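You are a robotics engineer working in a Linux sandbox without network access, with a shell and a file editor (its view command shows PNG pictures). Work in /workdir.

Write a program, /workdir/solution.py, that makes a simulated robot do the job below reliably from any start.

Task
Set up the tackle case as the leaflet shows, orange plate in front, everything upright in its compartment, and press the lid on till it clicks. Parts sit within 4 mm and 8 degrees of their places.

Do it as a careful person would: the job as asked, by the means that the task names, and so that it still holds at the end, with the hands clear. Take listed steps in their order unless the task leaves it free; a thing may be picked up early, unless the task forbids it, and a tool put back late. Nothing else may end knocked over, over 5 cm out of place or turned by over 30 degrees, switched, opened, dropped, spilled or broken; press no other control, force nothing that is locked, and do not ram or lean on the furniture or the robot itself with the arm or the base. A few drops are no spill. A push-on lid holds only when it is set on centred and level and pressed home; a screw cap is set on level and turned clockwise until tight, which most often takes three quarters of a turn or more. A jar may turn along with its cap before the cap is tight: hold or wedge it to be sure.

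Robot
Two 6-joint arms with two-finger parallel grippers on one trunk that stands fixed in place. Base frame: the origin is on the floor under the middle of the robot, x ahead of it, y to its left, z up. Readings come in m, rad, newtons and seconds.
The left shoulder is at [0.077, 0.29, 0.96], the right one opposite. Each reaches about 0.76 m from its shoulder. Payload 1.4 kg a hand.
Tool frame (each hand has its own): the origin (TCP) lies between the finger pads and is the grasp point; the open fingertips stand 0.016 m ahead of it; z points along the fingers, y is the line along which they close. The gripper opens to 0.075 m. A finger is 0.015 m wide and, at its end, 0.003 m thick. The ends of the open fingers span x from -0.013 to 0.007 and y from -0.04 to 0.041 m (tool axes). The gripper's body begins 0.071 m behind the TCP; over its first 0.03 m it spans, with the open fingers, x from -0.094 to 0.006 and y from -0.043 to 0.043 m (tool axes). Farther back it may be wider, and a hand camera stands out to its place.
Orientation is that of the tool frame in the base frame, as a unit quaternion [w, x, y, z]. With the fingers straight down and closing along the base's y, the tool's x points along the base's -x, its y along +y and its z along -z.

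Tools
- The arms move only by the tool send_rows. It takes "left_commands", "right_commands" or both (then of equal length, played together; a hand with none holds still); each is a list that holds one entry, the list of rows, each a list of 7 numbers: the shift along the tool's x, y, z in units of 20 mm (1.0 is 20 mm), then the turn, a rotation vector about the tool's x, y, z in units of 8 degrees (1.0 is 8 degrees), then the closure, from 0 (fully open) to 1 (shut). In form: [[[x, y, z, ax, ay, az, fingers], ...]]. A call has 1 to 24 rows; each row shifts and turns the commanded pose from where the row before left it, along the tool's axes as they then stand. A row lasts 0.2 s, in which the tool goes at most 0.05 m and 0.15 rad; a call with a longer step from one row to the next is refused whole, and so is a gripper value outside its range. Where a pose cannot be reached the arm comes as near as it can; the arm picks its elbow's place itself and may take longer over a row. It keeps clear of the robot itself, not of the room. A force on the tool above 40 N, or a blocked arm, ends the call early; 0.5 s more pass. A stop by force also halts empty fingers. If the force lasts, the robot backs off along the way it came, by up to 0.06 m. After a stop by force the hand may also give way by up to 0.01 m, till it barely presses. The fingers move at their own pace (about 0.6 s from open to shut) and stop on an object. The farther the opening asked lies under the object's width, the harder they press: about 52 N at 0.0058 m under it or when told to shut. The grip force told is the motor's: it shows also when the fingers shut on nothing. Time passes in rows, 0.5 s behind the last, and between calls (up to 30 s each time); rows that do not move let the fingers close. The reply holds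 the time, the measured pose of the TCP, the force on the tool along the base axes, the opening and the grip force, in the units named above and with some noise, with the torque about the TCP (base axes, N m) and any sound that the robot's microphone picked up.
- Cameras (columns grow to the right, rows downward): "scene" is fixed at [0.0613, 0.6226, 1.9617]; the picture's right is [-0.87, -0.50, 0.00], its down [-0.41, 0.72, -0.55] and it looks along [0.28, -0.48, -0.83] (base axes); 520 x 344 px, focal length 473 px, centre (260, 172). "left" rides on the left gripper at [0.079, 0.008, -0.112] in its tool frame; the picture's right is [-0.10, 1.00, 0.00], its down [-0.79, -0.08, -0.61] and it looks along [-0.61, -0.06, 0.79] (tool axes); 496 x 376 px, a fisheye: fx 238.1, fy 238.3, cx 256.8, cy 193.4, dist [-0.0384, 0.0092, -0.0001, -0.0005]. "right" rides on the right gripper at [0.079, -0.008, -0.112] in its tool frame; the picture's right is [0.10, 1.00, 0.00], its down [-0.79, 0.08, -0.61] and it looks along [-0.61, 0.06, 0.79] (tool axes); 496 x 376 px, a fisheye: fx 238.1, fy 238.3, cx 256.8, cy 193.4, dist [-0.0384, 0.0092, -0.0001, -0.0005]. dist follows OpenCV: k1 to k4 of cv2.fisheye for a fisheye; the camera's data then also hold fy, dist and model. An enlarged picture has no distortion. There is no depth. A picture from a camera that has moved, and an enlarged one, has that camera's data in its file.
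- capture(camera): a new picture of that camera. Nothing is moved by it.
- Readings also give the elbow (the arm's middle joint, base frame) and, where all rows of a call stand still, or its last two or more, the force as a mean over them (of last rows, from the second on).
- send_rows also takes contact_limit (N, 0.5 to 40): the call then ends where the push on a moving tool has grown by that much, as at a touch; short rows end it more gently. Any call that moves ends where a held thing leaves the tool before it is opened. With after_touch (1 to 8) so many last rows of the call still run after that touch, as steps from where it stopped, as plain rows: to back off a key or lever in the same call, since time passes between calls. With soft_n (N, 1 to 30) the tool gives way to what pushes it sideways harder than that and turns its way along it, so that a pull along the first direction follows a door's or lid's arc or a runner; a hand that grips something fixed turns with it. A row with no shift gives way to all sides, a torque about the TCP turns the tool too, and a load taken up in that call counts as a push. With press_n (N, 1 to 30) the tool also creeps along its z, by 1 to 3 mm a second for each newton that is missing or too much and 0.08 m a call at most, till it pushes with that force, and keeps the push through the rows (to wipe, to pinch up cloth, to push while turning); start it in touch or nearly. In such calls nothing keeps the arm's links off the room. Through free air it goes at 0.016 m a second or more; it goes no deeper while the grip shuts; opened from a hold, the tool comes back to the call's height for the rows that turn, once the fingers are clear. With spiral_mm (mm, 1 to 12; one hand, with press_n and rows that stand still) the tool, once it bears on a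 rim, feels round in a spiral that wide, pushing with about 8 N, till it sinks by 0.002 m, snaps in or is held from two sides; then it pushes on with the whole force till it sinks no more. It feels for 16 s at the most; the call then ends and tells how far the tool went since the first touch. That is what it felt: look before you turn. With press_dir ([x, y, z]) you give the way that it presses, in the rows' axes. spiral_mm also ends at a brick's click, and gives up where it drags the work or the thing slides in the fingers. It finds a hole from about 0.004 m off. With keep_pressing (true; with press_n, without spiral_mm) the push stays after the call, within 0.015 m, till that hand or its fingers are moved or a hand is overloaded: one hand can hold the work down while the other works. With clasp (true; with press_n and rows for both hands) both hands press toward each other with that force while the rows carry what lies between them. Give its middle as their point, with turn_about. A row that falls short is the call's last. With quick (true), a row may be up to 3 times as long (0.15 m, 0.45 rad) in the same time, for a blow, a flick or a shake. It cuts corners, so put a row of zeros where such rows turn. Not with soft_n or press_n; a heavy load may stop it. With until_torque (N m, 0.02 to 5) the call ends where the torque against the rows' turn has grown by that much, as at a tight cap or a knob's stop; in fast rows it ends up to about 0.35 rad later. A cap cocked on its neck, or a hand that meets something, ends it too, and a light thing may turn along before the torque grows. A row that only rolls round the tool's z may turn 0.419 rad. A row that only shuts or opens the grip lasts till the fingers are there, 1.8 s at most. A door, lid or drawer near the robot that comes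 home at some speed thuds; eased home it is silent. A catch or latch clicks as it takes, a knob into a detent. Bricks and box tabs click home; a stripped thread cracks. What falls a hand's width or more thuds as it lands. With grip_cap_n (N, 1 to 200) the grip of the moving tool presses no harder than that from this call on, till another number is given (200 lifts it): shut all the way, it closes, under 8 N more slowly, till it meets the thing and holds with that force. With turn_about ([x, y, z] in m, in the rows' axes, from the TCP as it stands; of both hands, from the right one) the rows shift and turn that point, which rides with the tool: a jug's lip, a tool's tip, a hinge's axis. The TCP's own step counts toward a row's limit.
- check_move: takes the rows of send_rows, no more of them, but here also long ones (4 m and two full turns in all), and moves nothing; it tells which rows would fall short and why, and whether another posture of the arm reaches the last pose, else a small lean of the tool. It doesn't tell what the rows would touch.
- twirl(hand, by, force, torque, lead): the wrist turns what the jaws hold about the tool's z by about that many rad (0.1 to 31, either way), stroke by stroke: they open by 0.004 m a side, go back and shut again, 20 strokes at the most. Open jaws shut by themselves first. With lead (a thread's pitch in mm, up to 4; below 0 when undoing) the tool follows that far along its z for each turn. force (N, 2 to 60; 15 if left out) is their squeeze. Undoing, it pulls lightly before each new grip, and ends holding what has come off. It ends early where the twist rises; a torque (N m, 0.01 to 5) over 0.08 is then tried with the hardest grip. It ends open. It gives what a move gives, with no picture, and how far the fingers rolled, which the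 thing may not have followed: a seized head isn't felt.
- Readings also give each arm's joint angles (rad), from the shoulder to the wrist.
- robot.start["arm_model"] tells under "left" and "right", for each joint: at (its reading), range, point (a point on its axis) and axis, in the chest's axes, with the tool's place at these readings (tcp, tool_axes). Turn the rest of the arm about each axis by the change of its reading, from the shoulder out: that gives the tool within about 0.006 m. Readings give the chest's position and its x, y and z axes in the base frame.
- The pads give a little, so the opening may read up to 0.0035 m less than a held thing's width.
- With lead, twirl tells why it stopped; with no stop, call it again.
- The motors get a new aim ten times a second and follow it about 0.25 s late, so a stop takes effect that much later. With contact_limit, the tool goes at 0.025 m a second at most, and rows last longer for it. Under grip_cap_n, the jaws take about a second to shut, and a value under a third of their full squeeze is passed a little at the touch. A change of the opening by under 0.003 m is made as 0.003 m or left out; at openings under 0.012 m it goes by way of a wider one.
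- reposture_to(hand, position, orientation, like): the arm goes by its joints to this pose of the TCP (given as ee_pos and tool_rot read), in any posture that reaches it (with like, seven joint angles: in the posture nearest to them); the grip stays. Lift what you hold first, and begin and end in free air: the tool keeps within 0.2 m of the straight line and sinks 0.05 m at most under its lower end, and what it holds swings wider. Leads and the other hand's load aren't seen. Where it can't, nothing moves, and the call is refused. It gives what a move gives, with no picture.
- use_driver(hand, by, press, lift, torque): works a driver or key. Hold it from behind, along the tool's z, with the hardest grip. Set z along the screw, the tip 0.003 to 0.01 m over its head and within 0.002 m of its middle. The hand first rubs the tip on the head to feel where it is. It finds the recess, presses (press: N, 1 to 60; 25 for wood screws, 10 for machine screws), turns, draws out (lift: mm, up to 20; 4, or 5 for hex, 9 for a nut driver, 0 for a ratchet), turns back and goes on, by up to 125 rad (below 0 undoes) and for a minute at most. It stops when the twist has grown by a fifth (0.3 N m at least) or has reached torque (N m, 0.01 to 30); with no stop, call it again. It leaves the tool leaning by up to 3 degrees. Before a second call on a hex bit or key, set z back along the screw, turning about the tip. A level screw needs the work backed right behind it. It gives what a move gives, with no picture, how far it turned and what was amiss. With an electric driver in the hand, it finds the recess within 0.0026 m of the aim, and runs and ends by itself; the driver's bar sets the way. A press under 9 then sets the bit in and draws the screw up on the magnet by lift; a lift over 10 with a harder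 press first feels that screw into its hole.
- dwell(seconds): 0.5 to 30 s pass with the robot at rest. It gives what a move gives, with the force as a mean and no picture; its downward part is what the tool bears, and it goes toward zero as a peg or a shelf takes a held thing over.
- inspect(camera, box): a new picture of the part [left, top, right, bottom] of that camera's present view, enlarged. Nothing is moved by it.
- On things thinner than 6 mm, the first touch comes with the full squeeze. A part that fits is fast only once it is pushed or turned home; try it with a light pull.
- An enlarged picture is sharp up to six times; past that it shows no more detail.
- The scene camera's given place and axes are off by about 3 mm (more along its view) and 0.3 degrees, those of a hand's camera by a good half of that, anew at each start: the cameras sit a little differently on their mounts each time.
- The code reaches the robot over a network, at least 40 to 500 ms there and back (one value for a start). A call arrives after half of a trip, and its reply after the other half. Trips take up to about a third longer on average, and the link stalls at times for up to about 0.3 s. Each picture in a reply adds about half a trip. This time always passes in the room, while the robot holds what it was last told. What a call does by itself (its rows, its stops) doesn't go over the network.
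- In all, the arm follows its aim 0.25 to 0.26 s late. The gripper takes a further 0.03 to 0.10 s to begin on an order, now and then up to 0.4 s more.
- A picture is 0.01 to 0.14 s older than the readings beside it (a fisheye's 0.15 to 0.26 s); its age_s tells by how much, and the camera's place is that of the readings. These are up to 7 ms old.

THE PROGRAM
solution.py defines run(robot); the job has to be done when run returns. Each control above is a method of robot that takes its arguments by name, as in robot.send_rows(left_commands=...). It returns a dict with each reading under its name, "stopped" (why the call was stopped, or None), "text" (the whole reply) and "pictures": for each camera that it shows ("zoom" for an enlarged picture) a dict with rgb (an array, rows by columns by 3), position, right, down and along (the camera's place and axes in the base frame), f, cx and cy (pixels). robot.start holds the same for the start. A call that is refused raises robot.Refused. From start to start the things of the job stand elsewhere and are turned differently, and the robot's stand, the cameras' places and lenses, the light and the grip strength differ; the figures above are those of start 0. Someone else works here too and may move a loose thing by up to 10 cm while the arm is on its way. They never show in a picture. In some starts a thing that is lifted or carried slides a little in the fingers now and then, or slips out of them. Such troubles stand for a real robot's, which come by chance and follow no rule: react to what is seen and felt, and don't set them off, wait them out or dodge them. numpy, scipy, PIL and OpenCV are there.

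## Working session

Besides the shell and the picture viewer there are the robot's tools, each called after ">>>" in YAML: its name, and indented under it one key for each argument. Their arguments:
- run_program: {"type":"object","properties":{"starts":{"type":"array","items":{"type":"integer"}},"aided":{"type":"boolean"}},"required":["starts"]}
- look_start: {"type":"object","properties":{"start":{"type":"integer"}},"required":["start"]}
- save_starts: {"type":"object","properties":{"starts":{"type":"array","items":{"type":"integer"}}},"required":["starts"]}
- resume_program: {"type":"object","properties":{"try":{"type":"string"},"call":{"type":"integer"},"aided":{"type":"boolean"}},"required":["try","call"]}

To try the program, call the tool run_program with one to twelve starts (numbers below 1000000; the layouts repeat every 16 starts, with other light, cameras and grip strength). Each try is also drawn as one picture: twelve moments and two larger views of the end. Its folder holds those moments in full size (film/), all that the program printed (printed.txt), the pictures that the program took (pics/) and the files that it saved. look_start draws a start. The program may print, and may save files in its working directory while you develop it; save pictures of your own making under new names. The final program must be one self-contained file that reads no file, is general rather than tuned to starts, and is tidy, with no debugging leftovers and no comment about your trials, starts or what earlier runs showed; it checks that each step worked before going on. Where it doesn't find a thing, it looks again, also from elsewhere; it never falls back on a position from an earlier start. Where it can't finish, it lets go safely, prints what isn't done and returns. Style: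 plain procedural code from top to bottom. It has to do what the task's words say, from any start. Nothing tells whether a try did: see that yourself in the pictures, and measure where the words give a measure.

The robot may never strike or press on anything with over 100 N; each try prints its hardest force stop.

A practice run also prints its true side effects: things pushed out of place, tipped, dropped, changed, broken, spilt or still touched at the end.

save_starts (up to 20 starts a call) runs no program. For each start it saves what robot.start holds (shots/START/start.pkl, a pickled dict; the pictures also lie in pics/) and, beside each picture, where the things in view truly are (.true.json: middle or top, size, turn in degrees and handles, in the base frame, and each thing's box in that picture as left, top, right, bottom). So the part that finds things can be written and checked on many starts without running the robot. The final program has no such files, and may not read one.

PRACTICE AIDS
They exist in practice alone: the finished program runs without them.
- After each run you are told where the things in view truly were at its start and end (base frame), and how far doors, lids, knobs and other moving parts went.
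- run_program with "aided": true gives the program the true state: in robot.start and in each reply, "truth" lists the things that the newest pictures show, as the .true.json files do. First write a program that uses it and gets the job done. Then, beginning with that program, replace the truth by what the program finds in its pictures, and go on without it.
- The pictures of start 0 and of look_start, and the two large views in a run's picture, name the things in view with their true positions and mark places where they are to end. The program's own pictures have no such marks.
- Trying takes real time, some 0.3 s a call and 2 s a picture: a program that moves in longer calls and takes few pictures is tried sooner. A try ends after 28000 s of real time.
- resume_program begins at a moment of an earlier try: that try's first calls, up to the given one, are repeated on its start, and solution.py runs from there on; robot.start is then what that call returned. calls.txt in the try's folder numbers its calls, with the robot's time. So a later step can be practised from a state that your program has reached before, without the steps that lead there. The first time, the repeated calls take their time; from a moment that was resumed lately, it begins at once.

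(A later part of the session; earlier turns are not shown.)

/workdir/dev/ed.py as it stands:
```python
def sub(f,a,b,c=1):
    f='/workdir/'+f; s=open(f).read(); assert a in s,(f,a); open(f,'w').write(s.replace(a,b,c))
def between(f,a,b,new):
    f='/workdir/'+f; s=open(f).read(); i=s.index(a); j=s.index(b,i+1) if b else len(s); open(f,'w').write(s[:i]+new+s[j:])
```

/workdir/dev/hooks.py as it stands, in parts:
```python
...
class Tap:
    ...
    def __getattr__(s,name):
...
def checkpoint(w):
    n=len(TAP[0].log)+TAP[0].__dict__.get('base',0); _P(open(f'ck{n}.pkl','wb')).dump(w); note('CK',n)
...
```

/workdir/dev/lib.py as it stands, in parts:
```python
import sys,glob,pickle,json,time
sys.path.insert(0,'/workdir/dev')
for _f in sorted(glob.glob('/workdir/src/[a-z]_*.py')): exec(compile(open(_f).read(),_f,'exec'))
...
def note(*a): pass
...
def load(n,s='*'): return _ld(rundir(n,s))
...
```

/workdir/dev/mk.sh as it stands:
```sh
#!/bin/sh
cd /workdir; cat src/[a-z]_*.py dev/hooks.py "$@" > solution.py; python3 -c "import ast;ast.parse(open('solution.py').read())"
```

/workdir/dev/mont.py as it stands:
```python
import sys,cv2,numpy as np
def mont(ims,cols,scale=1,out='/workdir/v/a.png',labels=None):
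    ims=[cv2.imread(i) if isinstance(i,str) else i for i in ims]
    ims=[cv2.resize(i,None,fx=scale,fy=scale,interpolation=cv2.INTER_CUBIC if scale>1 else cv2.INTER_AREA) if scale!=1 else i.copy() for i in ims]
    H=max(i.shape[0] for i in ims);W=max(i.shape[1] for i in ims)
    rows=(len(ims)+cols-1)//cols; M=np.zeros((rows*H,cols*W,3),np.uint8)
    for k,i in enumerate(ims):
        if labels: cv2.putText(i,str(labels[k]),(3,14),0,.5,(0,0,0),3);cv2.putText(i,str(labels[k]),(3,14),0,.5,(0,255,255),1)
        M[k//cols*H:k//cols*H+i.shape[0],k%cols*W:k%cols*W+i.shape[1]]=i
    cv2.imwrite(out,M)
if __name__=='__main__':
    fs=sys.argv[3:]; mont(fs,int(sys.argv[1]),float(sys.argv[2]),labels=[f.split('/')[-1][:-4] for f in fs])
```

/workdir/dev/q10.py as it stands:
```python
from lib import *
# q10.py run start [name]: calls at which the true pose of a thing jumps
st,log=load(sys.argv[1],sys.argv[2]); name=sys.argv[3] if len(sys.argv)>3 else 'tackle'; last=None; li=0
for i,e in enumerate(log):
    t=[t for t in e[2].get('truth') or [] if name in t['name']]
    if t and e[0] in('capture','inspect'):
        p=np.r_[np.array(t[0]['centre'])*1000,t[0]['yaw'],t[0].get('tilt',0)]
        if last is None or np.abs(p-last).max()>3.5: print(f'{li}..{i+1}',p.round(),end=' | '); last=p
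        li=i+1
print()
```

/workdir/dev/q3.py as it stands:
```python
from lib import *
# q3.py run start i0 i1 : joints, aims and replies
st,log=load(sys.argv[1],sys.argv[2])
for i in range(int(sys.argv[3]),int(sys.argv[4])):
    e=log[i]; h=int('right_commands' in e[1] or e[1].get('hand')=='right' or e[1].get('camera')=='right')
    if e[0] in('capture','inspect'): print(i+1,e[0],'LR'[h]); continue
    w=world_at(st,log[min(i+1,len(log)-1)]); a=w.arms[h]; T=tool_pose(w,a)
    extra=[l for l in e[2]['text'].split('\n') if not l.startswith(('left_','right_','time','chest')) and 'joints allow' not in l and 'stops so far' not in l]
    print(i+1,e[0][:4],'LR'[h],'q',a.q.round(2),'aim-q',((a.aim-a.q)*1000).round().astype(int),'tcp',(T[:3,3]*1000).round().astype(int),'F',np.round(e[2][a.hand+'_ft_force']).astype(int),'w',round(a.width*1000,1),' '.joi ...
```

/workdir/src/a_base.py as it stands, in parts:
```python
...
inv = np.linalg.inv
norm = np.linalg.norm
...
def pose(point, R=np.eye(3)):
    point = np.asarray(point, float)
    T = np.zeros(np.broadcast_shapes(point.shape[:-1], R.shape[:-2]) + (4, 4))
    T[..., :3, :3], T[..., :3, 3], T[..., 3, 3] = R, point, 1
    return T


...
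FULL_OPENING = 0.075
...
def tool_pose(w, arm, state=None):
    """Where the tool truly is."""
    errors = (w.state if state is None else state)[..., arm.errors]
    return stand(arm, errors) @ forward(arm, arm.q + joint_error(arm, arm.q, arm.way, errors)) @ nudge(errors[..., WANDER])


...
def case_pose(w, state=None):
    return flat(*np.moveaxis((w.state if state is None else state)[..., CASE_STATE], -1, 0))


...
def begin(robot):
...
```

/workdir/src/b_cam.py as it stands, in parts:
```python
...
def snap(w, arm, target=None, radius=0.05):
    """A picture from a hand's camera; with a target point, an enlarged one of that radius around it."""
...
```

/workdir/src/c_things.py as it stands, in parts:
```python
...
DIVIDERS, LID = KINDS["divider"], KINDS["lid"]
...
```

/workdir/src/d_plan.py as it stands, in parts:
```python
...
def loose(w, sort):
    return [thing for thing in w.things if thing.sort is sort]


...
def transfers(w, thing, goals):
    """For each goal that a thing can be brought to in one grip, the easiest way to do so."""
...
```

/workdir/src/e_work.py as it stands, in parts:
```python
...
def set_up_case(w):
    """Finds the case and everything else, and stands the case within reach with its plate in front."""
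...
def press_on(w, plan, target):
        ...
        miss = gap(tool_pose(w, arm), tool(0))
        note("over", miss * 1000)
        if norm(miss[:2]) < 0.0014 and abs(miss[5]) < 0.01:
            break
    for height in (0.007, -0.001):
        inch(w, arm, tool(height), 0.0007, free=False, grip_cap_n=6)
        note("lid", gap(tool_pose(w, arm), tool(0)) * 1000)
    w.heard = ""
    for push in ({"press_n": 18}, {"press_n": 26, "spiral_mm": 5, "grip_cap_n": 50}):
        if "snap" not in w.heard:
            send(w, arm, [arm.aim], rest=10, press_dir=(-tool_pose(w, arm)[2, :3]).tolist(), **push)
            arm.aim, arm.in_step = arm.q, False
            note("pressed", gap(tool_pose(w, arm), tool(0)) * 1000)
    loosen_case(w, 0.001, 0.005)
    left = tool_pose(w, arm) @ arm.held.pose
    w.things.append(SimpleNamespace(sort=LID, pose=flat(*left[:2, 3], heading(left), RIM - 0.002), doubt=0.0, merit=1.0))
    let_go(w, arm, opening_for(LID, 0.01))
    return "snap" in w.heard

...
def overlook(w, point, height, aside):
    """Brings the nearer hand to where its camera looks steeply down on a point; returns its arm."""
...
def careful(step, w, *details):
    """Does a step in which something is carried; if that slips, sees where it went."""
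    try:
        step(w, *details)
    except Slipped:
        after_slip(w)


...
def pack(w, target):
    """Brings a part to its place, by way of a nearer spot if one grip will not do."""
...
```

>>> resume_program:
  try: "036_start68"
  call: 855
  aided: true

```text
start 68: the program ran to its end; ended at 1400 s after 31 calls; force stops 1, the hardest at 40 N; side effects: none; picture: runs/038_start68/film.png
truly, at the start (base frame, m): tackle case middle [0.607, 0.048, 0.761], turned -89.0 degrees; divider middle [0.463, -0.227, 0.766], turned -88.0 degrees; divider middle [0.464, -0.263, 0.766], turned -88.0 degrees; divider middle [0.465, -0.299, 0.766], turned -88.0 degrees; divider middle [0.467, -0.335, 0.766], turned -88.0 degrees; divider middle [0.468, -0.371, 0.766], turned -88.0 degrees; divider middle [0.469, -0.407, 0.766], turned -88.0 degrees; gold jigging lure middle [0.692, 0.258, 0.748], turned 73.0 degrees; teal jigging lure middle [0.471, 0.366, 0.748], turned -129.0 degrees; green bait pot middle [0.435, 0.211, 0.752], turned 50.0 degrees; blue line spool middle [0.708, 0.486, 0.749], turned 67.0 degrees; blue line spool middle [0.435, -0.095, 0.749], turned 62.0 degrees; black bait pot middle [0.782, 0.318, 0.752], turned 156.0 degrees; red bobber middle [0.54, 0.265, 0.757], turned -66.0 degrees; yellow bobber middle [0.756, 0.389, 0.757], turned 6.0 degrees; pink depth weight middle [0.553, 0.338, 0.755], turned -39.0 degrees
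truly, at the end (base frame, m): tackle case middle [0.48, 0.051, 0.761], turned -82.0 degrees; divider middle [0.421, 0.043, 0.762], turned -82.0 degrees; divider middle [0.492, -0.016, 0.762], turned -82.0 degrees; divider middle [0.542, 0.061, 0.762], turned -82.0 degrees; divider middle [0.431, -0.025, 0.762], turned -82.0 degrees; divider middle [0.471, 0.119, 0.762], turned -82.0 degrees; divider middle [0.411, 0.111, 0.762], turned -82.0 degrees; gold jigging lure middle [0.53, 0.126, 0.752], turned -82.0 degrees; teal jigging lure middle [0.551, -0.009, 0.752], turned -81.0 degrees; green bait pot middle [0.466, 0.154, 0.756], turned 62.0 degrees; blue line spool middle [0.486, 0.02, 0.753], turned 116.0 degrees; blue line spool middle [0.476, 0.084, 0.753], turned 55.0 degrees; black bait pot middle [0.495, -0.051, 0.756], turned -126.0 degrees; red bobber middle [0.406, 0.145, 0.761], turned -58.0 degrees; yellow bobber middle [0.418, 0.076, 0.761], turned -46.0 degrees; pink depth weight middle [0.426, 0.009, 0.759], turned -31.0 degrees
```

>>> resume_program:
  try: "036_start77"
  call: 903
  aided: true

```text
start 77: the program ran to its end; ended at 1723 s after 45 calls; force stops 0; side effects: none; picture: runs/039_start77/film.png
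truly, at the start (base frame, m): tackle case middle [0.596, -0.195, 0.761], turned 85.0 degrees; divider middle [0.42, -0.348, 0.766], turned -93.0 degrees; divider middle [0.418, -0.384, 0.766], turned -93.0 degrees; divider middle [0.415, -0.42, 0.766], turned -93.0 degrees; divider middle [0.413, -0.456, 0.766], turned -93.0 degrees; divider middle [0.411, -0.492, 0.766], turned -93.0 degrees; divider middle [0.409, -0.528, 0.766], turned -93.0 degrees; gold jigging lure middle [0.438, 0.152, 0.748], turned 131.0 degrees; teal jigging lure middle [0.404, 0.059, 0.748], turned -156.0 degrees; green bait pot middle [0.44, -0.162, 0.752], turned -62.0 degrees; blue line spool middle [0.624, 0.066, 0.749], turned -9.0 degrees; blue line spool middle [0.365, -0.67, 0.749], turned -163.0 degrees; black bait pot middle [0.521, 0.191, 0.752], turned -5.0 degrees; red bobber middle [0.42, -0.031, 0.757], turned 126.0 degrees; yellow bobber middle [0.71, 0.124, 0.757], turned -49.0 degrees; pink depth weight middle [0.59, 0.216, 0.755], turned -12.0 degrees
truly, at the end (base frame, m): tackle case middle [0.427, -0.016, 0.761], turned -88.0 degrees; divider middle [0.49, -0.014, 0.762], turned -89.0 degrees; divider middle [0.431, -0.084, 0.762], turned -89.0 degrees; divider middle [0.427, 0.053, 0.762], turned -89.0 degrees; divider middle [0.365, 0.051, 0.762], turned -89.0 degrees; divider middle [0.367, -0.017, 0.762], turned -88.0 degrees; divider middle [0.369, -0.086, 0.762], turned -88.0 degrees; gold jigging lure middle [0.487, 0.054, 0.752], turned -89.0 degrees; teal jigging lure middle [0.49, -0.081, 0.752], turned -89.0 degrees; green bait pot middle [0.426, 0.089, 0.756], turned 86.0 degrees; blue line spool middle [0.428, 0.016, 0.753], turned 7.0 degrees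; blue line spool middle [0.429, -0.048, 0.753], turned -116.0 degrees; black bait pot middle [0.431, -0.119, 0.756], turned 11.0 degrees; red bobber middle [0.365, 0.086, 0.761], turned 143.0 degrees; yellow bobber middle [0.367, 0.016, 0.761], turned 58.0 degrees; pink depth weight middle [0.368, -0.051, 0.759], turned -41.0 degrees
```

```bash
cd /workdir; for d in runs/037* runs/038* runs/039*; do echo $d; cut -c1-140 $d/notes.txt | grep -v measure; echo; done
```

```text
runs/037_start66
0 CK 824
0 pack lid ('right', array([ 0.58 , -0.357]), np.float64(0.0), 15)
11 sunk [ -2.8   0.3  -1.7   4.9 -10.7  -1.7]
12 width 0.0135
14 SLIP [ 0.507 -0.348  0.117]
20 pack lid ('right', array([ 0.51, -0.35]), np.float64(0.0), 15)
30 sunk [ 2.6  0.1  0.3  4.7  9.4 -4.9]
31 width 0.0135
37 grip [-0.8 -0.8 -0.7  0.2  0.1  4.6]
42 over [ 0.8 -0.2 12.1  0.6 -1.4  4.1]
43 lid [ 0.7  0.4 10.4  3.4 -1.5  4.9]
44 lid [-0.4 -0.3 -1.9  5.9 -1.1  3.4]
45 pressed [-0.6  0.1 -5.2 14.8 -9.3  0.7]
45 TEXT heard: snap
46 pressed [-1.1  2.9 -7.2 -0.2  0.5 -2. ]
49 up 0.034 [ -6.4  -1.  -19.8]
50 CK 874

runs/038_start68
0 CK 855
0 pack lid ('right', array([ 0.638, -0.305]), np.float64(3.1), 25)
10 sunk [ 0.4  0.8 -0.2  1.9  1.6  0.7]
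11 width 0.0173
16 grip [ 0.1  0.9 -0.1  0.   0.  11.3]
21 over [-0.1  0.   7.  -2.7  5.1 -1.5]
22 lid [-0.7  0.   6.7 -1.7  7.  -1.1]
23 lid [ 0.3  0.7 -1.1  1.5  3.4 -1.1]
24 pressed [-0.3  2.9 -9.9 16.8 -1.8 -0. ]
24 TEXT heard: snap
25 pressed [ -3.1   4.   -9.8  49.5 -11.    3.4]
28 up 0.034 [ -5.8  -0.6 -11.5]
29 CK 884

runs/039_start77
0 CK 903
0 pack lid ('right', array([ 0.62 , -0.547]), np.float64(4.1), 20)
12 sunk [ 1.2 -1.2  0.3  5.9  6.  -2.8]
13 width 0.0192
28 grip [  0.1   0.3  -4.1  -1.2  -0.6 -16.4]
33 over [-1.4 -0.5 13.3 -4.5  0.3 -2.5]
35 over [ 0.1  0.5 14.6 -1.  -5.9 -2.7]
36 lid [-0.6 -0.1  7.7 -7.7  3.6 -2.7]
37 lid [ 0.1  0.1  1.4 -1.9 -6.8 -2.6]
38 pressed [  0.5   1.4  -6.2  15.1 -20.8  -5.9]
38 TEXT heard: snap
39 pressed [-0.5  1.5 -6.8 28.  -1.4 -8.1]
42 up 0.034 [ -6.9  -3.  -14.2]
43 CK 946
```

```bash
cd /workdir; python3 - <<'E'
import sys; sys.path.insert(0,'/workdir/dev')
from ed import *
sub('src/e_work.py','''({"press_n": 18}, {"press_n": 26, "spiral_mm": 5, "grip_cap_n": 50}):''','''({"press_n": 18}, {"press_n": 26, "spiral_mm": 5}):''')
sub('src/e_work.py','''rest=10, press_dir=''','''rest=10, grip_cap_n=50, press_dir=''')
E
cat > /tmp/a.py <<'E'
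import sys; sys.path.insert(0,'/workdir/dev')
from lib import *
import re
for d in sorted(glob.glob('runs/03[2-6]_*')):
    N=open(d+'/notes.txt').read().split('\n') if glob.glob(d+'/notes.txt') else []
    ks=[int(l.split()[0]) for l in N if 'left the tool' in l]
    if not ks: continue
    st,log=pickle.load(open(d+'/log.pkl','rb'))
    for k in ks:
        e=log[k]; h='left' if 'left_commands' in e[1] else 'right'; name=[l for l in N if (' pack ' in l or ' aside ' in l) and int(l.split()[0])<=k][-1].split()[2:4]
        rows=np.array(e[1][h+'_commands'][0]); m=re.search(r'row (\d+)',e[2]['stopped']); r=int(m.group(1)) if m else 0
        print(d[5:],k,name,'row',r,'of',len(rows),'step mm',(norm(rows[max(r-3,0):r,:3],axis=1)*20).round(),'tcp',np.round(e[2][h+'_ee_pos'],3),e[2].get('heard'))
        for j in range(k,min(k+30,len(log))):
            t=[t for t in log[j][2].get('truth') or [] if name[0] in t['name']]
            if t and j in (k,k+3,k+29): print('    ',j,t[0]['centre'],t[0]['yaw'],t[0]['tilt'])
E
python3 /tmp/a.py
```

```text
035_start52 421 ['gold', 'lure'] row 7 of 8 step mm [7. 5. 2.] tcp [0.464 0.603 0.822] None
     421 [0.465, 0.587, 0.748] 32.0 0
     424 [0.465, 0.587, 0.748] 32.0 0
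     450 [0.465, 0.587, 0.748] 32.0 0
035_start52 494 ['teal', 'lure'] row 6 of 21 step mm [32. 30. 29.] tcp [0.5   0.237 0.821] None
     494 [0.525, 0.284, 0.748] -50.0 180
     497 [0.525, 0.284, 0.748] -50.0 180
     523 [0.525, 0.284, 0.748] -50.0 180
035_start63 726 ['purple', 'weight'] row 4 of 4 step mm [5. 5. 0.] tcp [ 0.371 -0.071  0.788] None
036_start66 769 ['purple', 'weight'] row 6 of 8 step mm [10.  8.  5.] tcp [0.481 0.282 0.818] None
036_start66 837 ['lid', "('right',"] row 11 of 11 step mm [3. 1. 0.] tcp [ 0.511 -0.353  0.857] None
036_start66 1041 ['lid', "('right',"] row 5 of 8 step mm [11.  9.  7.] tcp [ 0.517 -0.358  0.827] None
036_start66 1060 ['lid', "('right',"] row 4 of 4 step mm [10.  4.  0.] tcp [ 0.511 -0.357  0.855] None
```

```bash
cd /workdir; cat > dev/x_fake.py <<'E'

# fake slips: FAKE['rows'] rows after it is armed, the holding hand opens a little and shuts again
FAKE={'rows':None,'rng':np.random.default_rng(1),'when':lambda w,plan:None}
def _send_rows(s,**k):
    f=Tap.__getattr__(s,'send_rows'); w=s.w; arm=next((a for a in w.arms if a.held and a.hand+'_commands' in k),None)
    if arm is None or FAKE['rows'] is None: return f(**k)
    key=arm.hand+'_commands'; rows=k[key][0]; n=FAKE['rows']
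    if n>=len(rows): FAKE['rows']-=len(rows); return f(**k)
    FAKE['rows']=None; c=1-(arm.width+.012)/FULL_OPENING
    rows=rows[:n]+[r[:6]+[c] for r in (rows[n:]+[[0]*7]*3)[:3]]
    if len(rows)>24: f(**{key:[rows[:10]]}); rows=rows[10:]
    f(**{key:[rows]}); r=dict(f(**{key:[[[0]*6+[1]]*5]})); r['stopped']='fake'; FAKE['last']=(arm.held.sort,tool_pose(w,arm)@arm.held.pose); return r
Tap.send_rows=_send_rows
_take=take; _let_go=let_go
def take(w,plan):
    FAKE['rows']=FAKE['when'](w,plan); return _take(w,plan)
def let_go(w,arm,width):
    FAKE['rows']=None; return _let_go(w,arm,width)
def fallen_truth(w):
    sort,T=FAKE['last']; ts=[t for t in w.robot.truth if all(x in t['name'] for x in sort.name.split())]
    return min(ts,key=lambda t:norm(t['centre'][:2]-T[:2,3])-.2*(t['tilt']>5)*(t['centre'] not in FAKE.setdefault('old',[])),default=None)
E
cat > dev/x_drop.py <<'E'

def exp(robot):
    w=begin(robot); set_up_case(w); checkpoint(w); rng=np.random.default_rng(int(w.state[54]*1e6)); mode=rng.integers(3)==0 or MODE(w)
    for target in w.places[:-1]:
        if target.sort is DIVIDERS and not mode: FAKE['when']=lambda w,p:None; pack(w,target); continue
        if target.sort is not DIVIDERS and mode: break
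        for n in range(3):
            FAKE['when']=lambda w,p:int(rng.integers(3,42)); FAKE.pop('last',None)
            goal=case_pose(w)@target.pose; things=loose(w,target.sort)
            plans=[p for t in things for p in transfers(w,t,[goal])]
            if not plans: break
            careful(put_in,w,min(plans,key=lambda p:p.cost),target,.0035)
            if target.filled: break
            if 'last' not in FAKE: continue
            t=fallen_truth(w)
            if t is None: note('DROP',target.sort.name,'no truth'); break
            c=np.array(t['centre'])-[0,0,.74]; arm=overlook(w,c[:2],.11,0); snap(w,arm); snap(w,arm,c,.045); FAKE['old'].append(t['centre'])
            note('DROP',target.sort.name,'from',FAKE['last'][1][:3,3],'to',c,'yaw',t['yaw'],'tilt',t['tilt'],'case',(inv(case_pose(w))@pose(c))[:2,3])
            if t['tilt']>8: break
def MODE(w): return w.state[55]>9
E
sed -i 's/mode=rng.integers(3)==0 or MODE(w)/mode=MODE/; s/^def MODE.*//' dev/x_drop.py; echo "MODE=0" >> dev/x_drop.py; dev/mk.sh dev/x_fake.py dev/x_drop.py
```

```text
(no output)
```

>>> run_program:
  starts: [81,83,91]
  aided: true

```text
start 81: the program ran to its end; ended at 952 s after 607 calls; force stops 3, the hardest at 40 N; side effects: none; picture: runs/040_start81/film.png
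truly, at the start (base frame, m): tackle case middle [0.56, 0.048, 0.761], turned -99.0 degrees; divider middle [0.351, -0.227, 0.766], turned -81.0 degrees; divider middle [0.357, -0.262, 0.766], turned -81.0 degrees; divider middle [0.362, -0.298, 0.766], turned -81.0 degrees; divider middle [0.368, -0.333, 0.766], turned -81.0 degrees; divider middle [0.374, -0.369, 0.766], turned -81.0 degrees; divider middle [0.38, -0.404, 0.766], turned -81.0 degrees; gold jigging lure middle [0.557, 0.316, 0.748], turned -128.0 degrees; teal jigging lure middle [0.362, 0.104, 0.748], turned 16.0 degrees; green bait pot middle [0.365, -0.073, 0.752], turned 54.0 degrees; blue line spool middle [0.581, 0.428, 0.749], turned -115.0 degrees; blue line spool middle [0.343, 0.032, 0.749], turned -170.0 degrees; black bait pot middle [0.656, 0.272, 0.752], turned -35.0 degrees; red bobber middle [0.387, 0.167, 0.757], turned -113.0 degrees; yellow bobber middle [0.337, 0.284, 0.757], turned -26.0 degrees; pink depth weight middle [0.413, 0.027, 0.755], turned 9.0 degrees
truly, at the end (base frame, m): tackle case middle [0.454, 0.028, 0.761], turned -90.0 degrees; divider middle [0.395, -0.041, 0.762], turned -89.0 degrees; divider middle [0.395, 0.027, 0.762], turned -89.0 degrees; divider middle [0.395, 0.095, 0.762], turned -89.0 degrees; divider middle [0.456, -0.041, 0.762], turned -90.0 degrees; divider middle [0.455, 0.096, 0.762], turned -90.0 degrees; divider middle [0.517, 0.028, 0.762], turned -89.0 degrees; gold jigging lure middle [0.516, 0.097, 0.752], turned -90.0 degrees; teal jigging lure middle [0.511, -0.018, 0.752], turned -87.0 degrees; green bait pot middle [0.447, 0.007, 0.756], turned 22.0 degrees; blue line spool middle [0.456, 0.06, 0.753], turned -133.0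 degrees; blue line spool middle [0.407, 0.378, 0.749], turned -110.0 degrees; black bait pot middle [0.643, 0.267, 0.752], turned -35.0 degrees; red bobber middle [0.408, 0.229, 0.757], turned -97.0 degrees; yellow bobber middle [0.337, 0.284, 0.757], turned -26.0 degrees; pink depth weight middle [0.437, -0.191, 0.755], turned -36.0 degrees
^^^
  File "solution.py", line 1351, in rise
    glide(w, arm, goal, pace=0.015, free=False)
    ~~~~~^^^^^^^^^^^^^^^^^^^^^^^^^^^^^^^^^^^^^^
  File "solution.py", line 321, in glide
    return drive(w, arm, path, free, **options)
  File "solution.py", line 297, in drive
    done = send(w, arm, aims, **options)
  File "solution.py", line 283, in send
    raise Slipped
<run_path>.Slipped

During handling of the above exception, another exception occurred:

Traceback (most recent call last):
  File "solution.py", line 1941, in run
    try: (globals().get('exp') or _run)(t)
         ~~~~~~~~~~~~~~~~~~~~~~~~~~~~~~^^^
  File "solution.py", line 2021, in exp
    careful(put_in,w,min(plans,key=lambda p:p.cost),target,.0035)
    ~~~~~~~^^^^^^^^^^^^^^^^^^^^^^^^^^^^^^^^^^^^^^^^^^^^^^^^^^^^^^
  File "solution.py", line 1843, in careful
    after_slip(w)
    ~~~~~~~~~~^^^
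  File "solution.py", line 1518, in after_slip
    look(w, overlook(w, point, height, aside))
            ~~~~~~~~^^^^^^^^^^^^^^^^^^^^^^^^^
  File "solution.py", line 1817, in overlook
    visit(w, arm, pose([*(arm.base[:2] + out / norm(out) * reach), height], attitude(yaw + aside, lean)))
    ~~~~~^^^^^^^^^^^^^^^^^^^^^^^^^^^^^^^^^^^^^^^^^^^^^^^^^^^^^^^^^^^^^^^^^^^^^^^^^^^^^^^^^^^^^^^^^^^^^^^^
  File "solution.py", line 1382, in visit
    travel(w, arm, T)
    ~~~~~~^^^^^^^^^^^
  File "solution.py", line 1362, in travel
    raise Unfinished(f"the {arm.hand} arm is blocked")
<run_path>.Unfinished: the left arm is blocked

start 83: the program ran to its end; ended at 1073 s after 677 calls; force stops 0; side effects: none; picture: runs/040_start83/film.png
truly, at the start (base frame, m): tackle case middle [0.569, -0.124, 0.761], turned -87.0 degrees; divider middle [0.337, -0.305, 0.766], turned -76.0 degrees; divider middle [0.346, -0.34, 0.766], turned -76.0 degrees; divider middle [0.355, -0.375, 0.766], turned -76.0 degrees; divider middle [0.364, -0.41, 0.766], turned -76.0 degrees; divider middle [0.372, -0.445, 0.766], turned -76.0 degrees; divider middle [0.381, -0.48, 0.766], turned -76.0 degrees; gold jigging lure middle [0.404, -0.073, 0.748], turned 125.0 degrees; teal jigging lure middle [0.347, 0.108, 0.748], turned 177.0 degrees; green bait pot middle [0.424, 0.009, 0.752], turned -102.0 degrees; blue line spool middle [0.551, 0.256, 0.749], turned 94.0 degrees; blue line spool middle [0.412, -0.172, 0.749], turned -170.0 degrees; black bait pot middle [0.311, 0.184, 0.752], turned -89.0 degrees; red bobber middle [0.617, 0.09, 0.757], turned -150.0 degrees; yellow bobber middle [0.515, 0.127, 0.757], turned -99.0 degrees; pink depth weight middle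 [0.709, 0.181, 0.755], turned 81.0 degrees
truly, at the end (base frame, m): tackle case middle [0.438, -0.075, 0.761], turned -91.0 degrees; divider middle [0.378, -0.143, 0.762], turned -91.0 degrees; divider middle [0.378, -0.074, 0.762], turned -91.0 degrees; divider middle [0.38, -0.006, 0.762], turned -91.0 degrees; divider middle [0.439, -0.143, 0.762], turned -91.0 degrees; divider middle [0.441, -0.007, 0.762], turned -91.0 degrees; divider middle [0.501, -0.076, 0.762], turned -91.0 degrees; gold jigging lure middle [0.503, -0.008, 0.752], turned -90.0 degrees; teal jigging lure middle [0.449, -0.057, 0.755], turned -95.0 degrees; green bait pot middle [0.442, 0.027, 0.756], turned -75.0 degrees; blue line spool middle [0.551, 0.256, 0.749], turned 94.0 degrees; blue line spool middle [0.394, -0.603, 0.749], turned 125.0 degrees; black bait pot middle [0.436, -0.178, 0.756], turned -150.0 degrees; red bobber middle [0.579, 0.106, 0.753], turned -83.0 degrees; yellow bobber middle [0.38, -0.04, 0.761], turned -82.0 degrees; pink depth weight middle [0.709, 0.181, 0.755], turned 81.0 degrees

start 91: the program ran to its end; ended at 1644 s after 943 calls; force stops 0; side effects: none; picture: runs/040_start91/film.png
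truly, at the start (base frame, m): tackle case middle [0.545, -0.062, 0.761], turned -88.0 degrees; divider middle [0.341, -0.348, 0.766], turned -77.0 degrees; divider middle [0.349, -0.383, 0.766], turned -77.0 degrees; divider middle [0.358, -0.418, 0.766], turned -77.0 degrees; divider middle [0.366, -0.453, 0.766], turned -77.0 degrees; divider middle [0.375, -0.488, 0.766], turned -77.0 degrees; divider middle [0.383, -0.523, 0.766], turned -77.0 degrees; gold jigging lure middle [0.336, -0.022, 0.748], turned -79.0 degrees; teal jigging lure middle [0.354, 0.104, 0.748], turned -1.0 degrees; green bait pot middle [0.486, -0.274, 0.752], turned 0.0 degrees; blue line spool middle [0.384, 0.232, 0.749], turned -10.0 degrees; blue line spool middle [0.316, -0.175, 0.749], turned 78.0 degrees; black bait pot middle [0.615, 0.146, 0.752], turned 119.0 degrees; red bobber middle [0.413, -0.25, 0.757], turned -20.0 degrees; yellow bobber middle [0.414, 0.353, 0.757], turned -155.0 degrees; pink depth weight middle [0.394, -0.139, 0.755], turned -16.0 degrees
truly, at the end (base frame, m): tackle case middle [0.43, 0.008, 0.761], turned -82.0 degrees; divider middle [0.381, -0.069, 0.762], turned -81.0 degrees; divider middle [0.371, -0.001, 0.762], turned -81.0 degrees; divider middle [0.361, 0.067, 0.762], turned -82.0 degrees; divider middle [0.441, -0.06, 0.762], turned -81.0 degrees; divider middle [0.421, 0.075, 0.762], turned -82.0 degrees; divider middle [0.492, 0.017, 0.762], turned -81.0 degrees; gold jigging lure middle [0.481, 0.086, 0.752], turned -81.0 degrees; teal jigging lure middle [0.503, -0.05, 0.752], turned -82.0 degrees; green bait pot middle [0.43, 0.025, 0.756], turned 11.0 degrees; blue line spool middle [0.382, 0.23, 0.749], turned -13.0 degrees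; black bait pot middle [0.453, -0.103, 0.756], turned 125.0 degrees; red bobber middle [0.357, 0.102, 0.761], turned -18.0 degrees; yellow bobber middle [0.367, 0.034, 0.761], turned -140.0 degrees; pink depth weight middle [0.374, -0.035, 0.759], turned 22.0 degrees; purple depth weight middle [0.384, -0.099, 0.759], turned -125.0 degrees
```

```bash
cd /workdir; grep -h DROP runs/040_*/notes.txt | cut -c1-170; sed -i 's/^MODE=0/MODE=1/' dev/x_drop.py; dev/mk.sh dev/x_fake.py dev/x_drop.py
```

```text
483 DROP teal lure from [0.464 0.096 0.058] to [ 0.511 -0.018  0.012] yaw -87 tilt 0 case [ 0.073 -0.044]
511 DROP green pot from [ 0.419 -0.051  0.063] to [0.447 0.007 0.016] yaw 22 tilt 180 case [ 0.009 -0.019]
534 DROP spool from [0.561 0.428 0.055] to [0.58  0.428 0.009] yaw -119 tilt 0 case [0.146 0.401]
557 DROP spool from [0.559 0.427 0.056] to [0.407 0.378 0.009] yaw -110 tilt 0 case [-0.028  0.353]
380 DROP gold lure from [ 0.499 -0.005  0.06 ] to [ 0.506 -0.006  0.012] yaw -94 tilt 0 case [0.068 0.07 ]
406 DROP gold lure from [ 0.5   -0.007  0.055] to [ 0.498 -0.011  0.012] yaw -90 tilt 0 case [0.06  0.065]
465 DROP teal lure from [ 0.455 -0.074  0.06 ] to [ 0.449 -0.057  0.015] yaw -95 tilt 90 case [0.012 0.018]
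490 DROP green pot from [0.418 0.327 0.061] to [0.44  0.033 0.016] yaw -73 tilt 0 case [0.002 0.108]
560 DROP black pot from [ 0.432 -0.178  0.059] to [ 0.436 -0.178  0.016] yaw -150 tilt 0 case [ 0.001 -0.103]
585 DROP red bobber from [ 0.614  0.092 -0.   ] to [0.579 0.106 0.013] yaw -83 tilt 135 case [0.14  0.183]
619 DROP yellow bobber from [ 0.375 -0.04   0.045] to [ 0.38  -0.039  0.021] yaw -84 tilt 0 case [-0.057  0.035]
677 DROP purple weight no truth
485 DROP gold lure from [0.391 0.448 0.06 ] to [0.389 0.44  0.008] yaw 41 tilt 0 case [0.015 0.435]
510 DROP gold lure from [0.395 0.44  0.062] to [0.39  0.44  0.008] yaw 41 tilt 0 case [0.016 0.435]
537 DROP gold lure from [0.487 0.087 0.06 ] to [0.481 0.086 0.012] yaw -81 tilt 0 case [0.054 0.071]
562 DROP teal lure from [0.392 0.297 0.061] to [0.409 0.3   0.008] yaw -37 tilt 0 case [0.014 0.293]
596 DROP teal lure from [ 0.505 -0.05   0.043] to [ 0.502 -0.053  0.012] yaw -84 tilt 0 case [ 0.055 -0.07 ]
651 DROP green pot from [ 0.492 -0.274  0.06 ] to [0.43  0.025 0.016] yaw 11 tilt 180 case [-0.005  0.018]
675 DROP black pot from [0.572 0.237 0.063] to [0.547 0.191 0.012] yaw 101 tilt 0 case [0.135 0.165]
706 DROP black pot from [ 0.454 -0.095  0.061] to [ 0.453 -0.103  0.016] yaw 125 tilt 0 case [-0.001 -0.112]
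738 DROP red bobber from [0.362 0.102 0.062] to [0.357 0.101 0.021] yaw -12 tilt 0 case [-0.066  0.104]
802 DROP yellow bobber from [0.372 0.034 0.061] to [0.367 0.034 0.021] yaw -127 tilt 0 case [-0.066  0.036]
831 DROP yellow bobber from [0.372 0.035 0.061] to [0.367 0.034 0.021] yaw -134 tilt 0 case [-0.066  0.036]
943 DROP purple weight no truth
```

>>> run_program:
  starts: [97,99]
  aided: true

```text
start 97: the program ran to its end; ended at 472 s after 203 calls; force stops 0; side effects: none; picture: runs/041_start97/film.png
truly, at the start (base frame, m): tackle case middle [0.56, 0.048, 0.761], turned -99.0 degrees; divider middle [0.351, -0.227, 0.766], turned -81.0 degrees; divider middle [0.357, -0.262, 0.766], turned -81.0 degrees; divider middle [0.362, -0.298, 0.766], turned -81.0 degrees; divider middle [0.368, -0.333, 0.766], turned -81.0 degrees; divider middle [0.374, -0.369, 0.766], turned -81.0 degrees; divider middle [0.38, -0.404, 0.766], turned -81.0 degrees; gold jigging lure middle [0.557, 0.316, 0.748], turned -128.0 degrees; teal jigging lure middle [0.362, 0.104, 0.748], turned 16.0 degrees; green bait pot middle [0.365, -0.073, 0.752], turned 54.0 degrees; blue line spool middle [0.581, 0.429, 0.749], turned -115.0 degrees; blue line spool middle [0.343, 0.032, 0.749], turned -170.0 degrees; black bait pot middle [0.656, 0.272, 0.752], turned -35.0 degrees; red bobber middle [0.387, 0.167, 0.757], turned -113.0 degrees; yellow bobber middle [0.337, 0.284, 0.757], turned -26.0 degrees; pink depth weight middle [0.413, 0.027, 0.755], turned 9.0 degrees
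truly, at the end (base frame, m): tackle case middle [0.643, 0.093, 0.761], turned -97.0 degrees; divider middle [0.351, -0.227, 0.766], turned -81.0 degrees; divider middle [0.357, -0.262, 0.766], turned -81.0 degrees; divider middle [0.362, -0.298, 0.766], turned -81.0 degrees; divider middle [0.368, -0.333, 0.766], turned -81.0 degrees; divider middle [0.374, -0.369, 0.766], turned -81.0 degrees; divider middle [0.38, -0.404, 0.766], turned -81.0 degrees; gold jigging lure middle [0.557, 0.316, 0.748], turned -128.0 degrees; teal jigging lure middle [0.407, 0.467, 0.748], turned 0.0 degrees; green bait pot middle [0.437, -0.192, 0.752], turned 38.0 degrees; blue line spool middle [0.581, 0.429, 0.749], turned -115.0 degrees; blue line spool middle [0.407, 0.377, 0.749], turned -110.0 degrees; black bait pot middle [0.656, 0.272, 0.752], turned -35.0 degrees; red bobber middle [0.379, 0.228, 0.757], turned -97.0 degrees; yellow bobber middle [0.337, 0.284, 0.757], turned -26.0 degrees; pink depth weight middle [0.378, -0.162, 0.755], turned -21.0 degrees
Traceback (most recent call last):
  File "solution.py", line 1941, in run
    try: (globals().get('exp') or _run)(t)
         ~~~~~~~~~~~~~~~~~~~~~~~~~~~~~~^^^
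  File "solution.py", line 2012, in exp
    w=begin(robot); set_up_case(w); checkpoint(w); rng=np.random.default_rng(int(w.state[54]*1e6)); mode=MODE
                    ~~~~~~~~~~~^^^
  File "solution.py", line 1672, in set_up_case
    stand_case(w)
    ~~~~~~~~~~^^^
  File "solution.py", line 1659, in stand_case
    raise Unfinished("the case could not be brought within reach")
<run_path>.Unfinished: the case could not be brought within reach

start 99: the program ran to its end; ended at 519 s after 326 calls; force stops 0; side effects: none; picture: runs/041_start99/film.png
truly, at the start (base frame, m): tackle case middle [0.569, -0.124, 0.761], turned -87.0 degrees; divider middle [0.337, -0.305, 0.766], turned -76.0 degrees; divider middle [0.346, -0.34, 0.766], turned -76.0 degrees; divider middle [0.355, -0.375, 0.766], turned -76.0 degrees; divider middle [0.364, -0.41, 0.766], turned -76.0 degrees; divider middle [0.372, -0.445, 0.766], turned -76.0 degrees; divider middle [0.381, -0.48, 0.766], turned -76.0 degrees; gold jigging lure middle [0.404, -0.073, 0.748], turned 125.0 degrees; teal jigging lure middle [0.347, 0.108, 0.748], turned 177.0 degrees; green bait pot middle [0.424, 0.009, 0.752], turned -102.0 degrees; blue line spool middle [0.551, 0.256, 0.749], turned 94.0 degrees; blue line spool middle [0.412, -0.172, 0.749], turned -170.0 degrees; black bait pot middle [0.311, 0.184, 0.752], turned -89.0 degrees; red bobber middle [0.617, 0.09, 0.757], turned -150.0 degrees; yellow bobber middle [0.515, 0.127, 0.757], turned -99.0 degrees; pink depth weight middle [0.709, 0.181, 0.755], turned 81.0 degrees
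truly, at the end (base frame, m): tackle case middle [0.438, -0.073, 0.761], turned -91.0 degrees; divider middle [0.379, -0.057, 0.745], turned 90.0 degrees; divider middle [0.44, -0.005, 0.762], turned -91.0 degrees; divider middle [0.439, -0.141, 0.762], turned -91.0 degrees; divider middle [0.443, -0.058, 0.747], turned -98.0 degrees; divider middle [0.433, -0.102, 0.745], turned -85.0 degrees; divider middle [0.455, -0.247, 0.741], turned 25.0 degrees; gold jigging lure middle [0.395, 0.326, 0.748], turned 180.0 degrees; teal jigging lure middle [0.347, 0.108, 0.748], turned 177.0 degrees; green bait pot middle [0.423, 0.177, 0.752], turned -87.0 degrees; blue line spool middle [0.551, 0.256, 0.749], turned 94.0 degrees; blue line spool middle [0.393, -0.603, 0.749], turned 130.0 degrees; black bait pot middle [0.311, 0.184, 0.752], turned -89.0 degrees; red bobber middle [0.617, 0.09, 0.757], turned -150.0 degrees; yellow bobber middle [0.515, 0.127, 0.757], turned -99.0 degrees; pink depth weight middle [0.709, 0.181, 0.755], turned 81.0 degrees
```

```bash
cd /workdir; grep -h DROP runs/041_*/notes.txt | cut -c1-170
```

```text
175 DROP divider from [ 0.374 -0.48   0.061] to [ 0.372 -0.444  0.026] yaw -76 tilt 0 case [-0.06  -0.373]
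199 DROP divider from [ 0.364 -0.445  0.062] to [ 0.455 -0.247  0.001] yaw 25 tilt 90 case [ 0.021 -0.174]
223 DROP divider from [ 0.356 -0.408  0.062] to [ 0.354 -0.372  0.026] yaw -76 tilt 0 case [-0.079 -0.3  ]
263 DROP divider from [ 0.437 -0.004  0.047] to [ 0.443 -0.058  0.007] yaw -98 tilt 90 case [0.007 0.015]
302 DROP divider from [ 0.434 -0.142  0.046] to [ 0.433 -0.102  0.005] yaw -85 tilt 90 case [-0.002 -0.029]
326 DROP divider from [ 0.332 -0.3    0.062] to [ 0.379 -0.057  0.005] yaw 90 tilt 90 case [-0.057  0.015]
```

```bash
cd /workdir; grep -v -E "measure|sunk|width|up 0|laid|grip" runs/041_start97/notes.txt | cut -c1-170; python3 dev/q10.py 41 97; tail -12 runs/040_start81/notes.txt | cut -c1-200; python3 dev/q3.py 40 81 590 607 | cut -c1-250
```

```text
13 calibrated [4.2 1. ]
24 calibrated [3.4 1.1]
67 missing [] 17 6 0.263
67 stand [ 0.542  0.045 -0.158] [0.43 0.02 0.  ]
67 aside green pot [ 0.346 -0.077] ('right', array([ 0.42 , -0.195]), np.float64(0.0))
92 aside spool [0.324 0.029] ('left', array([0.39 , 0.375]), np.float64(0.0))
118 aside red bobber [0.368 0.163] ('left', array([0.36 , 0.225]), np.float64(0.0))
143 aside teal lure [0.343 0.1  ] ('left', array([0.39 , 0.465]), np.float64(0.0))
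168 aside pink weight [0.394 0.024] ('right', array([ 0.36 , -0.165]), np.float64(0.0))
195 stroke left [-0.03   0.037] 11 11
203 case [ 0.626  0.091 -0.116]
203 stand [ 0.626  0.091 -0.116] False
0..6 [560.  48. 761. -99.   0.] | 168..173 [630.  86. 761. -97.   0.] | 173..174 [643.  93. 761. -97.   0.] | 
580 laid [ 0.7 -0.2 -0.3 -1.1 -3.8 -0.8]
583 up 0.05 [ -3.2   0.4 -15.8]
587 measure 1 1 0.85
587 in place spool [-0.03   0.561  0.788 -0.     0.     0.   ] [ 0.4  0.5 -0.   0. ]
591 measure 0.97 1 0.99
594 measure 0.95 1 0.97
597 sunk [ 2.1 -0.4 -0.2  3.  13.3  0.9]
598 width 0.0378
600 SLIP [0.635 0.27  0.086]
602 STOP stopped in row 13 (left hand): the force on the tool passed its limit at 40 N (the readings are from after the stop); the commanded pose is now the measured one
604 STOP stopped in row 6 (left hand): the force on the tool passed its limit at 40 N (the readings are from after the stop); the commanded pose is now the measured one
606 STOP stopped in row 7 (left hand): the force on the tool passed its limit at 40 N (the readings are from after the stop); the commanded pose is now the measured one
591 inspect L
592 send L q [-0.05  1.08  0.96  0.51 -0.04 -0.06] aim-q [ -2  -2  44 -39  -2  -1] tcp [637 270  56] F [1 0 2] w 55.0 
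593 send L q [-0.05  1.08  0.99  0.48 -0.04 -0.06] aim-q [-1 -3 14 -9  0 -3] tcp [635 271  48] F [7 1 0] w 55.0 
594 inspect L
595 send L q [-0.06  1.09  0.98  0.48 -0.04 -0.06] aim-q [ -2  19  40 -53   8  -1] tcp [634 271  40] F [-1  0  1] w 55.0 
596 send L q [-0.06  1.1   1.    0.44 -0.04 -0.06] aim-q [ -2  25   7 -21  -2  -1] tcp [636 270  32] F [2 0 2] w 55.0 
597 send L q [-0.06  1.12  1.    0.44 -0.04 -0.06] aim-q [ -3  10   7 -20  -3  -2] tcp [633 270  24] F [-4  0  1] w 55.0 
598 send L q [-0.05  1.12  1.    0.43 -0.04 -0.06] aim-q [  -2  -97 -102  180   -2   -1] tcp [635 270  24] F [-4  0  0] w 37.8 
599 send L q [-0.05  1.12  1.    0.43 -0.04 -0.06] aim-q [  -2  -97 -102  180   -2   -1] tcp [635 270  24] F [-3  1 -2] w 37.8 
600 send L q [-0.06  1.04  0.9   0.61 -0.04 -0.06] aim-q [0 0 0 0 0 0] tcp [635 270  86] F [4 0 0] w 0.0 
601 repo L q [-0.05  1.04  0.91  0.6  -0.04 -0.06] aim-q [-2 -4  7 -8 -2 -1] tcp [635 270  85] F [ 3 -1  0] w 0.0 
602 send L q [-0.05  1.04  0.91  0.6  -0.04 -0.06] aim-q [  37  117 -568  544  202  336] tcp [636 270  84] F [-7  0  0] w 74.5 
603 send L q [-0.02  1.18  0.46  1.17  0.15  0.26] aim-q [0 0 0 0 0 0] tcp [589 270 116] F [-2 -1 -3] w 74.5 stopped in row 13 (left hand): the force on the tool passed its limit at 40 N (the readings are from after the stop); the commanded pose is n
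604 repo L q [-0.02  1.2   0.47  1.17  0.15  0.26] aim-q [   7  -39 -126  -30   10    9] tcp [587 270 106] F [ 0 -1 -1] w 74.5 
605 send L q [-0.02  1.16  0.48  1.14  0.16  0.26] aim-q [0 0 0 0 0 0] tcp [595 270 122] F [10  0  0] w 74.5 stopped in row 6 (left hand): the force on the tool passed its limit at 40 N (the readings are from after the stop); the commanded pose is no
606 repo L q [-0.02  1.17  0.47  1.14  0.16  0.27] aim-q [   5  -14 -135   -7    8    8] tcp [594 270 116] F [11 -1  1] w 74.5 
607 send L q [-0.02  1.17  0.47  1.14  0.16  0.27] aim-q [   5  -14 -135   -7    8    8] tcp [594 270 116] F [ 7 -1  0] w 74.5 stopped in row 7 (left hand): the force on the tool passed its limit at 40 N (the readings are from after the stop); the co
```

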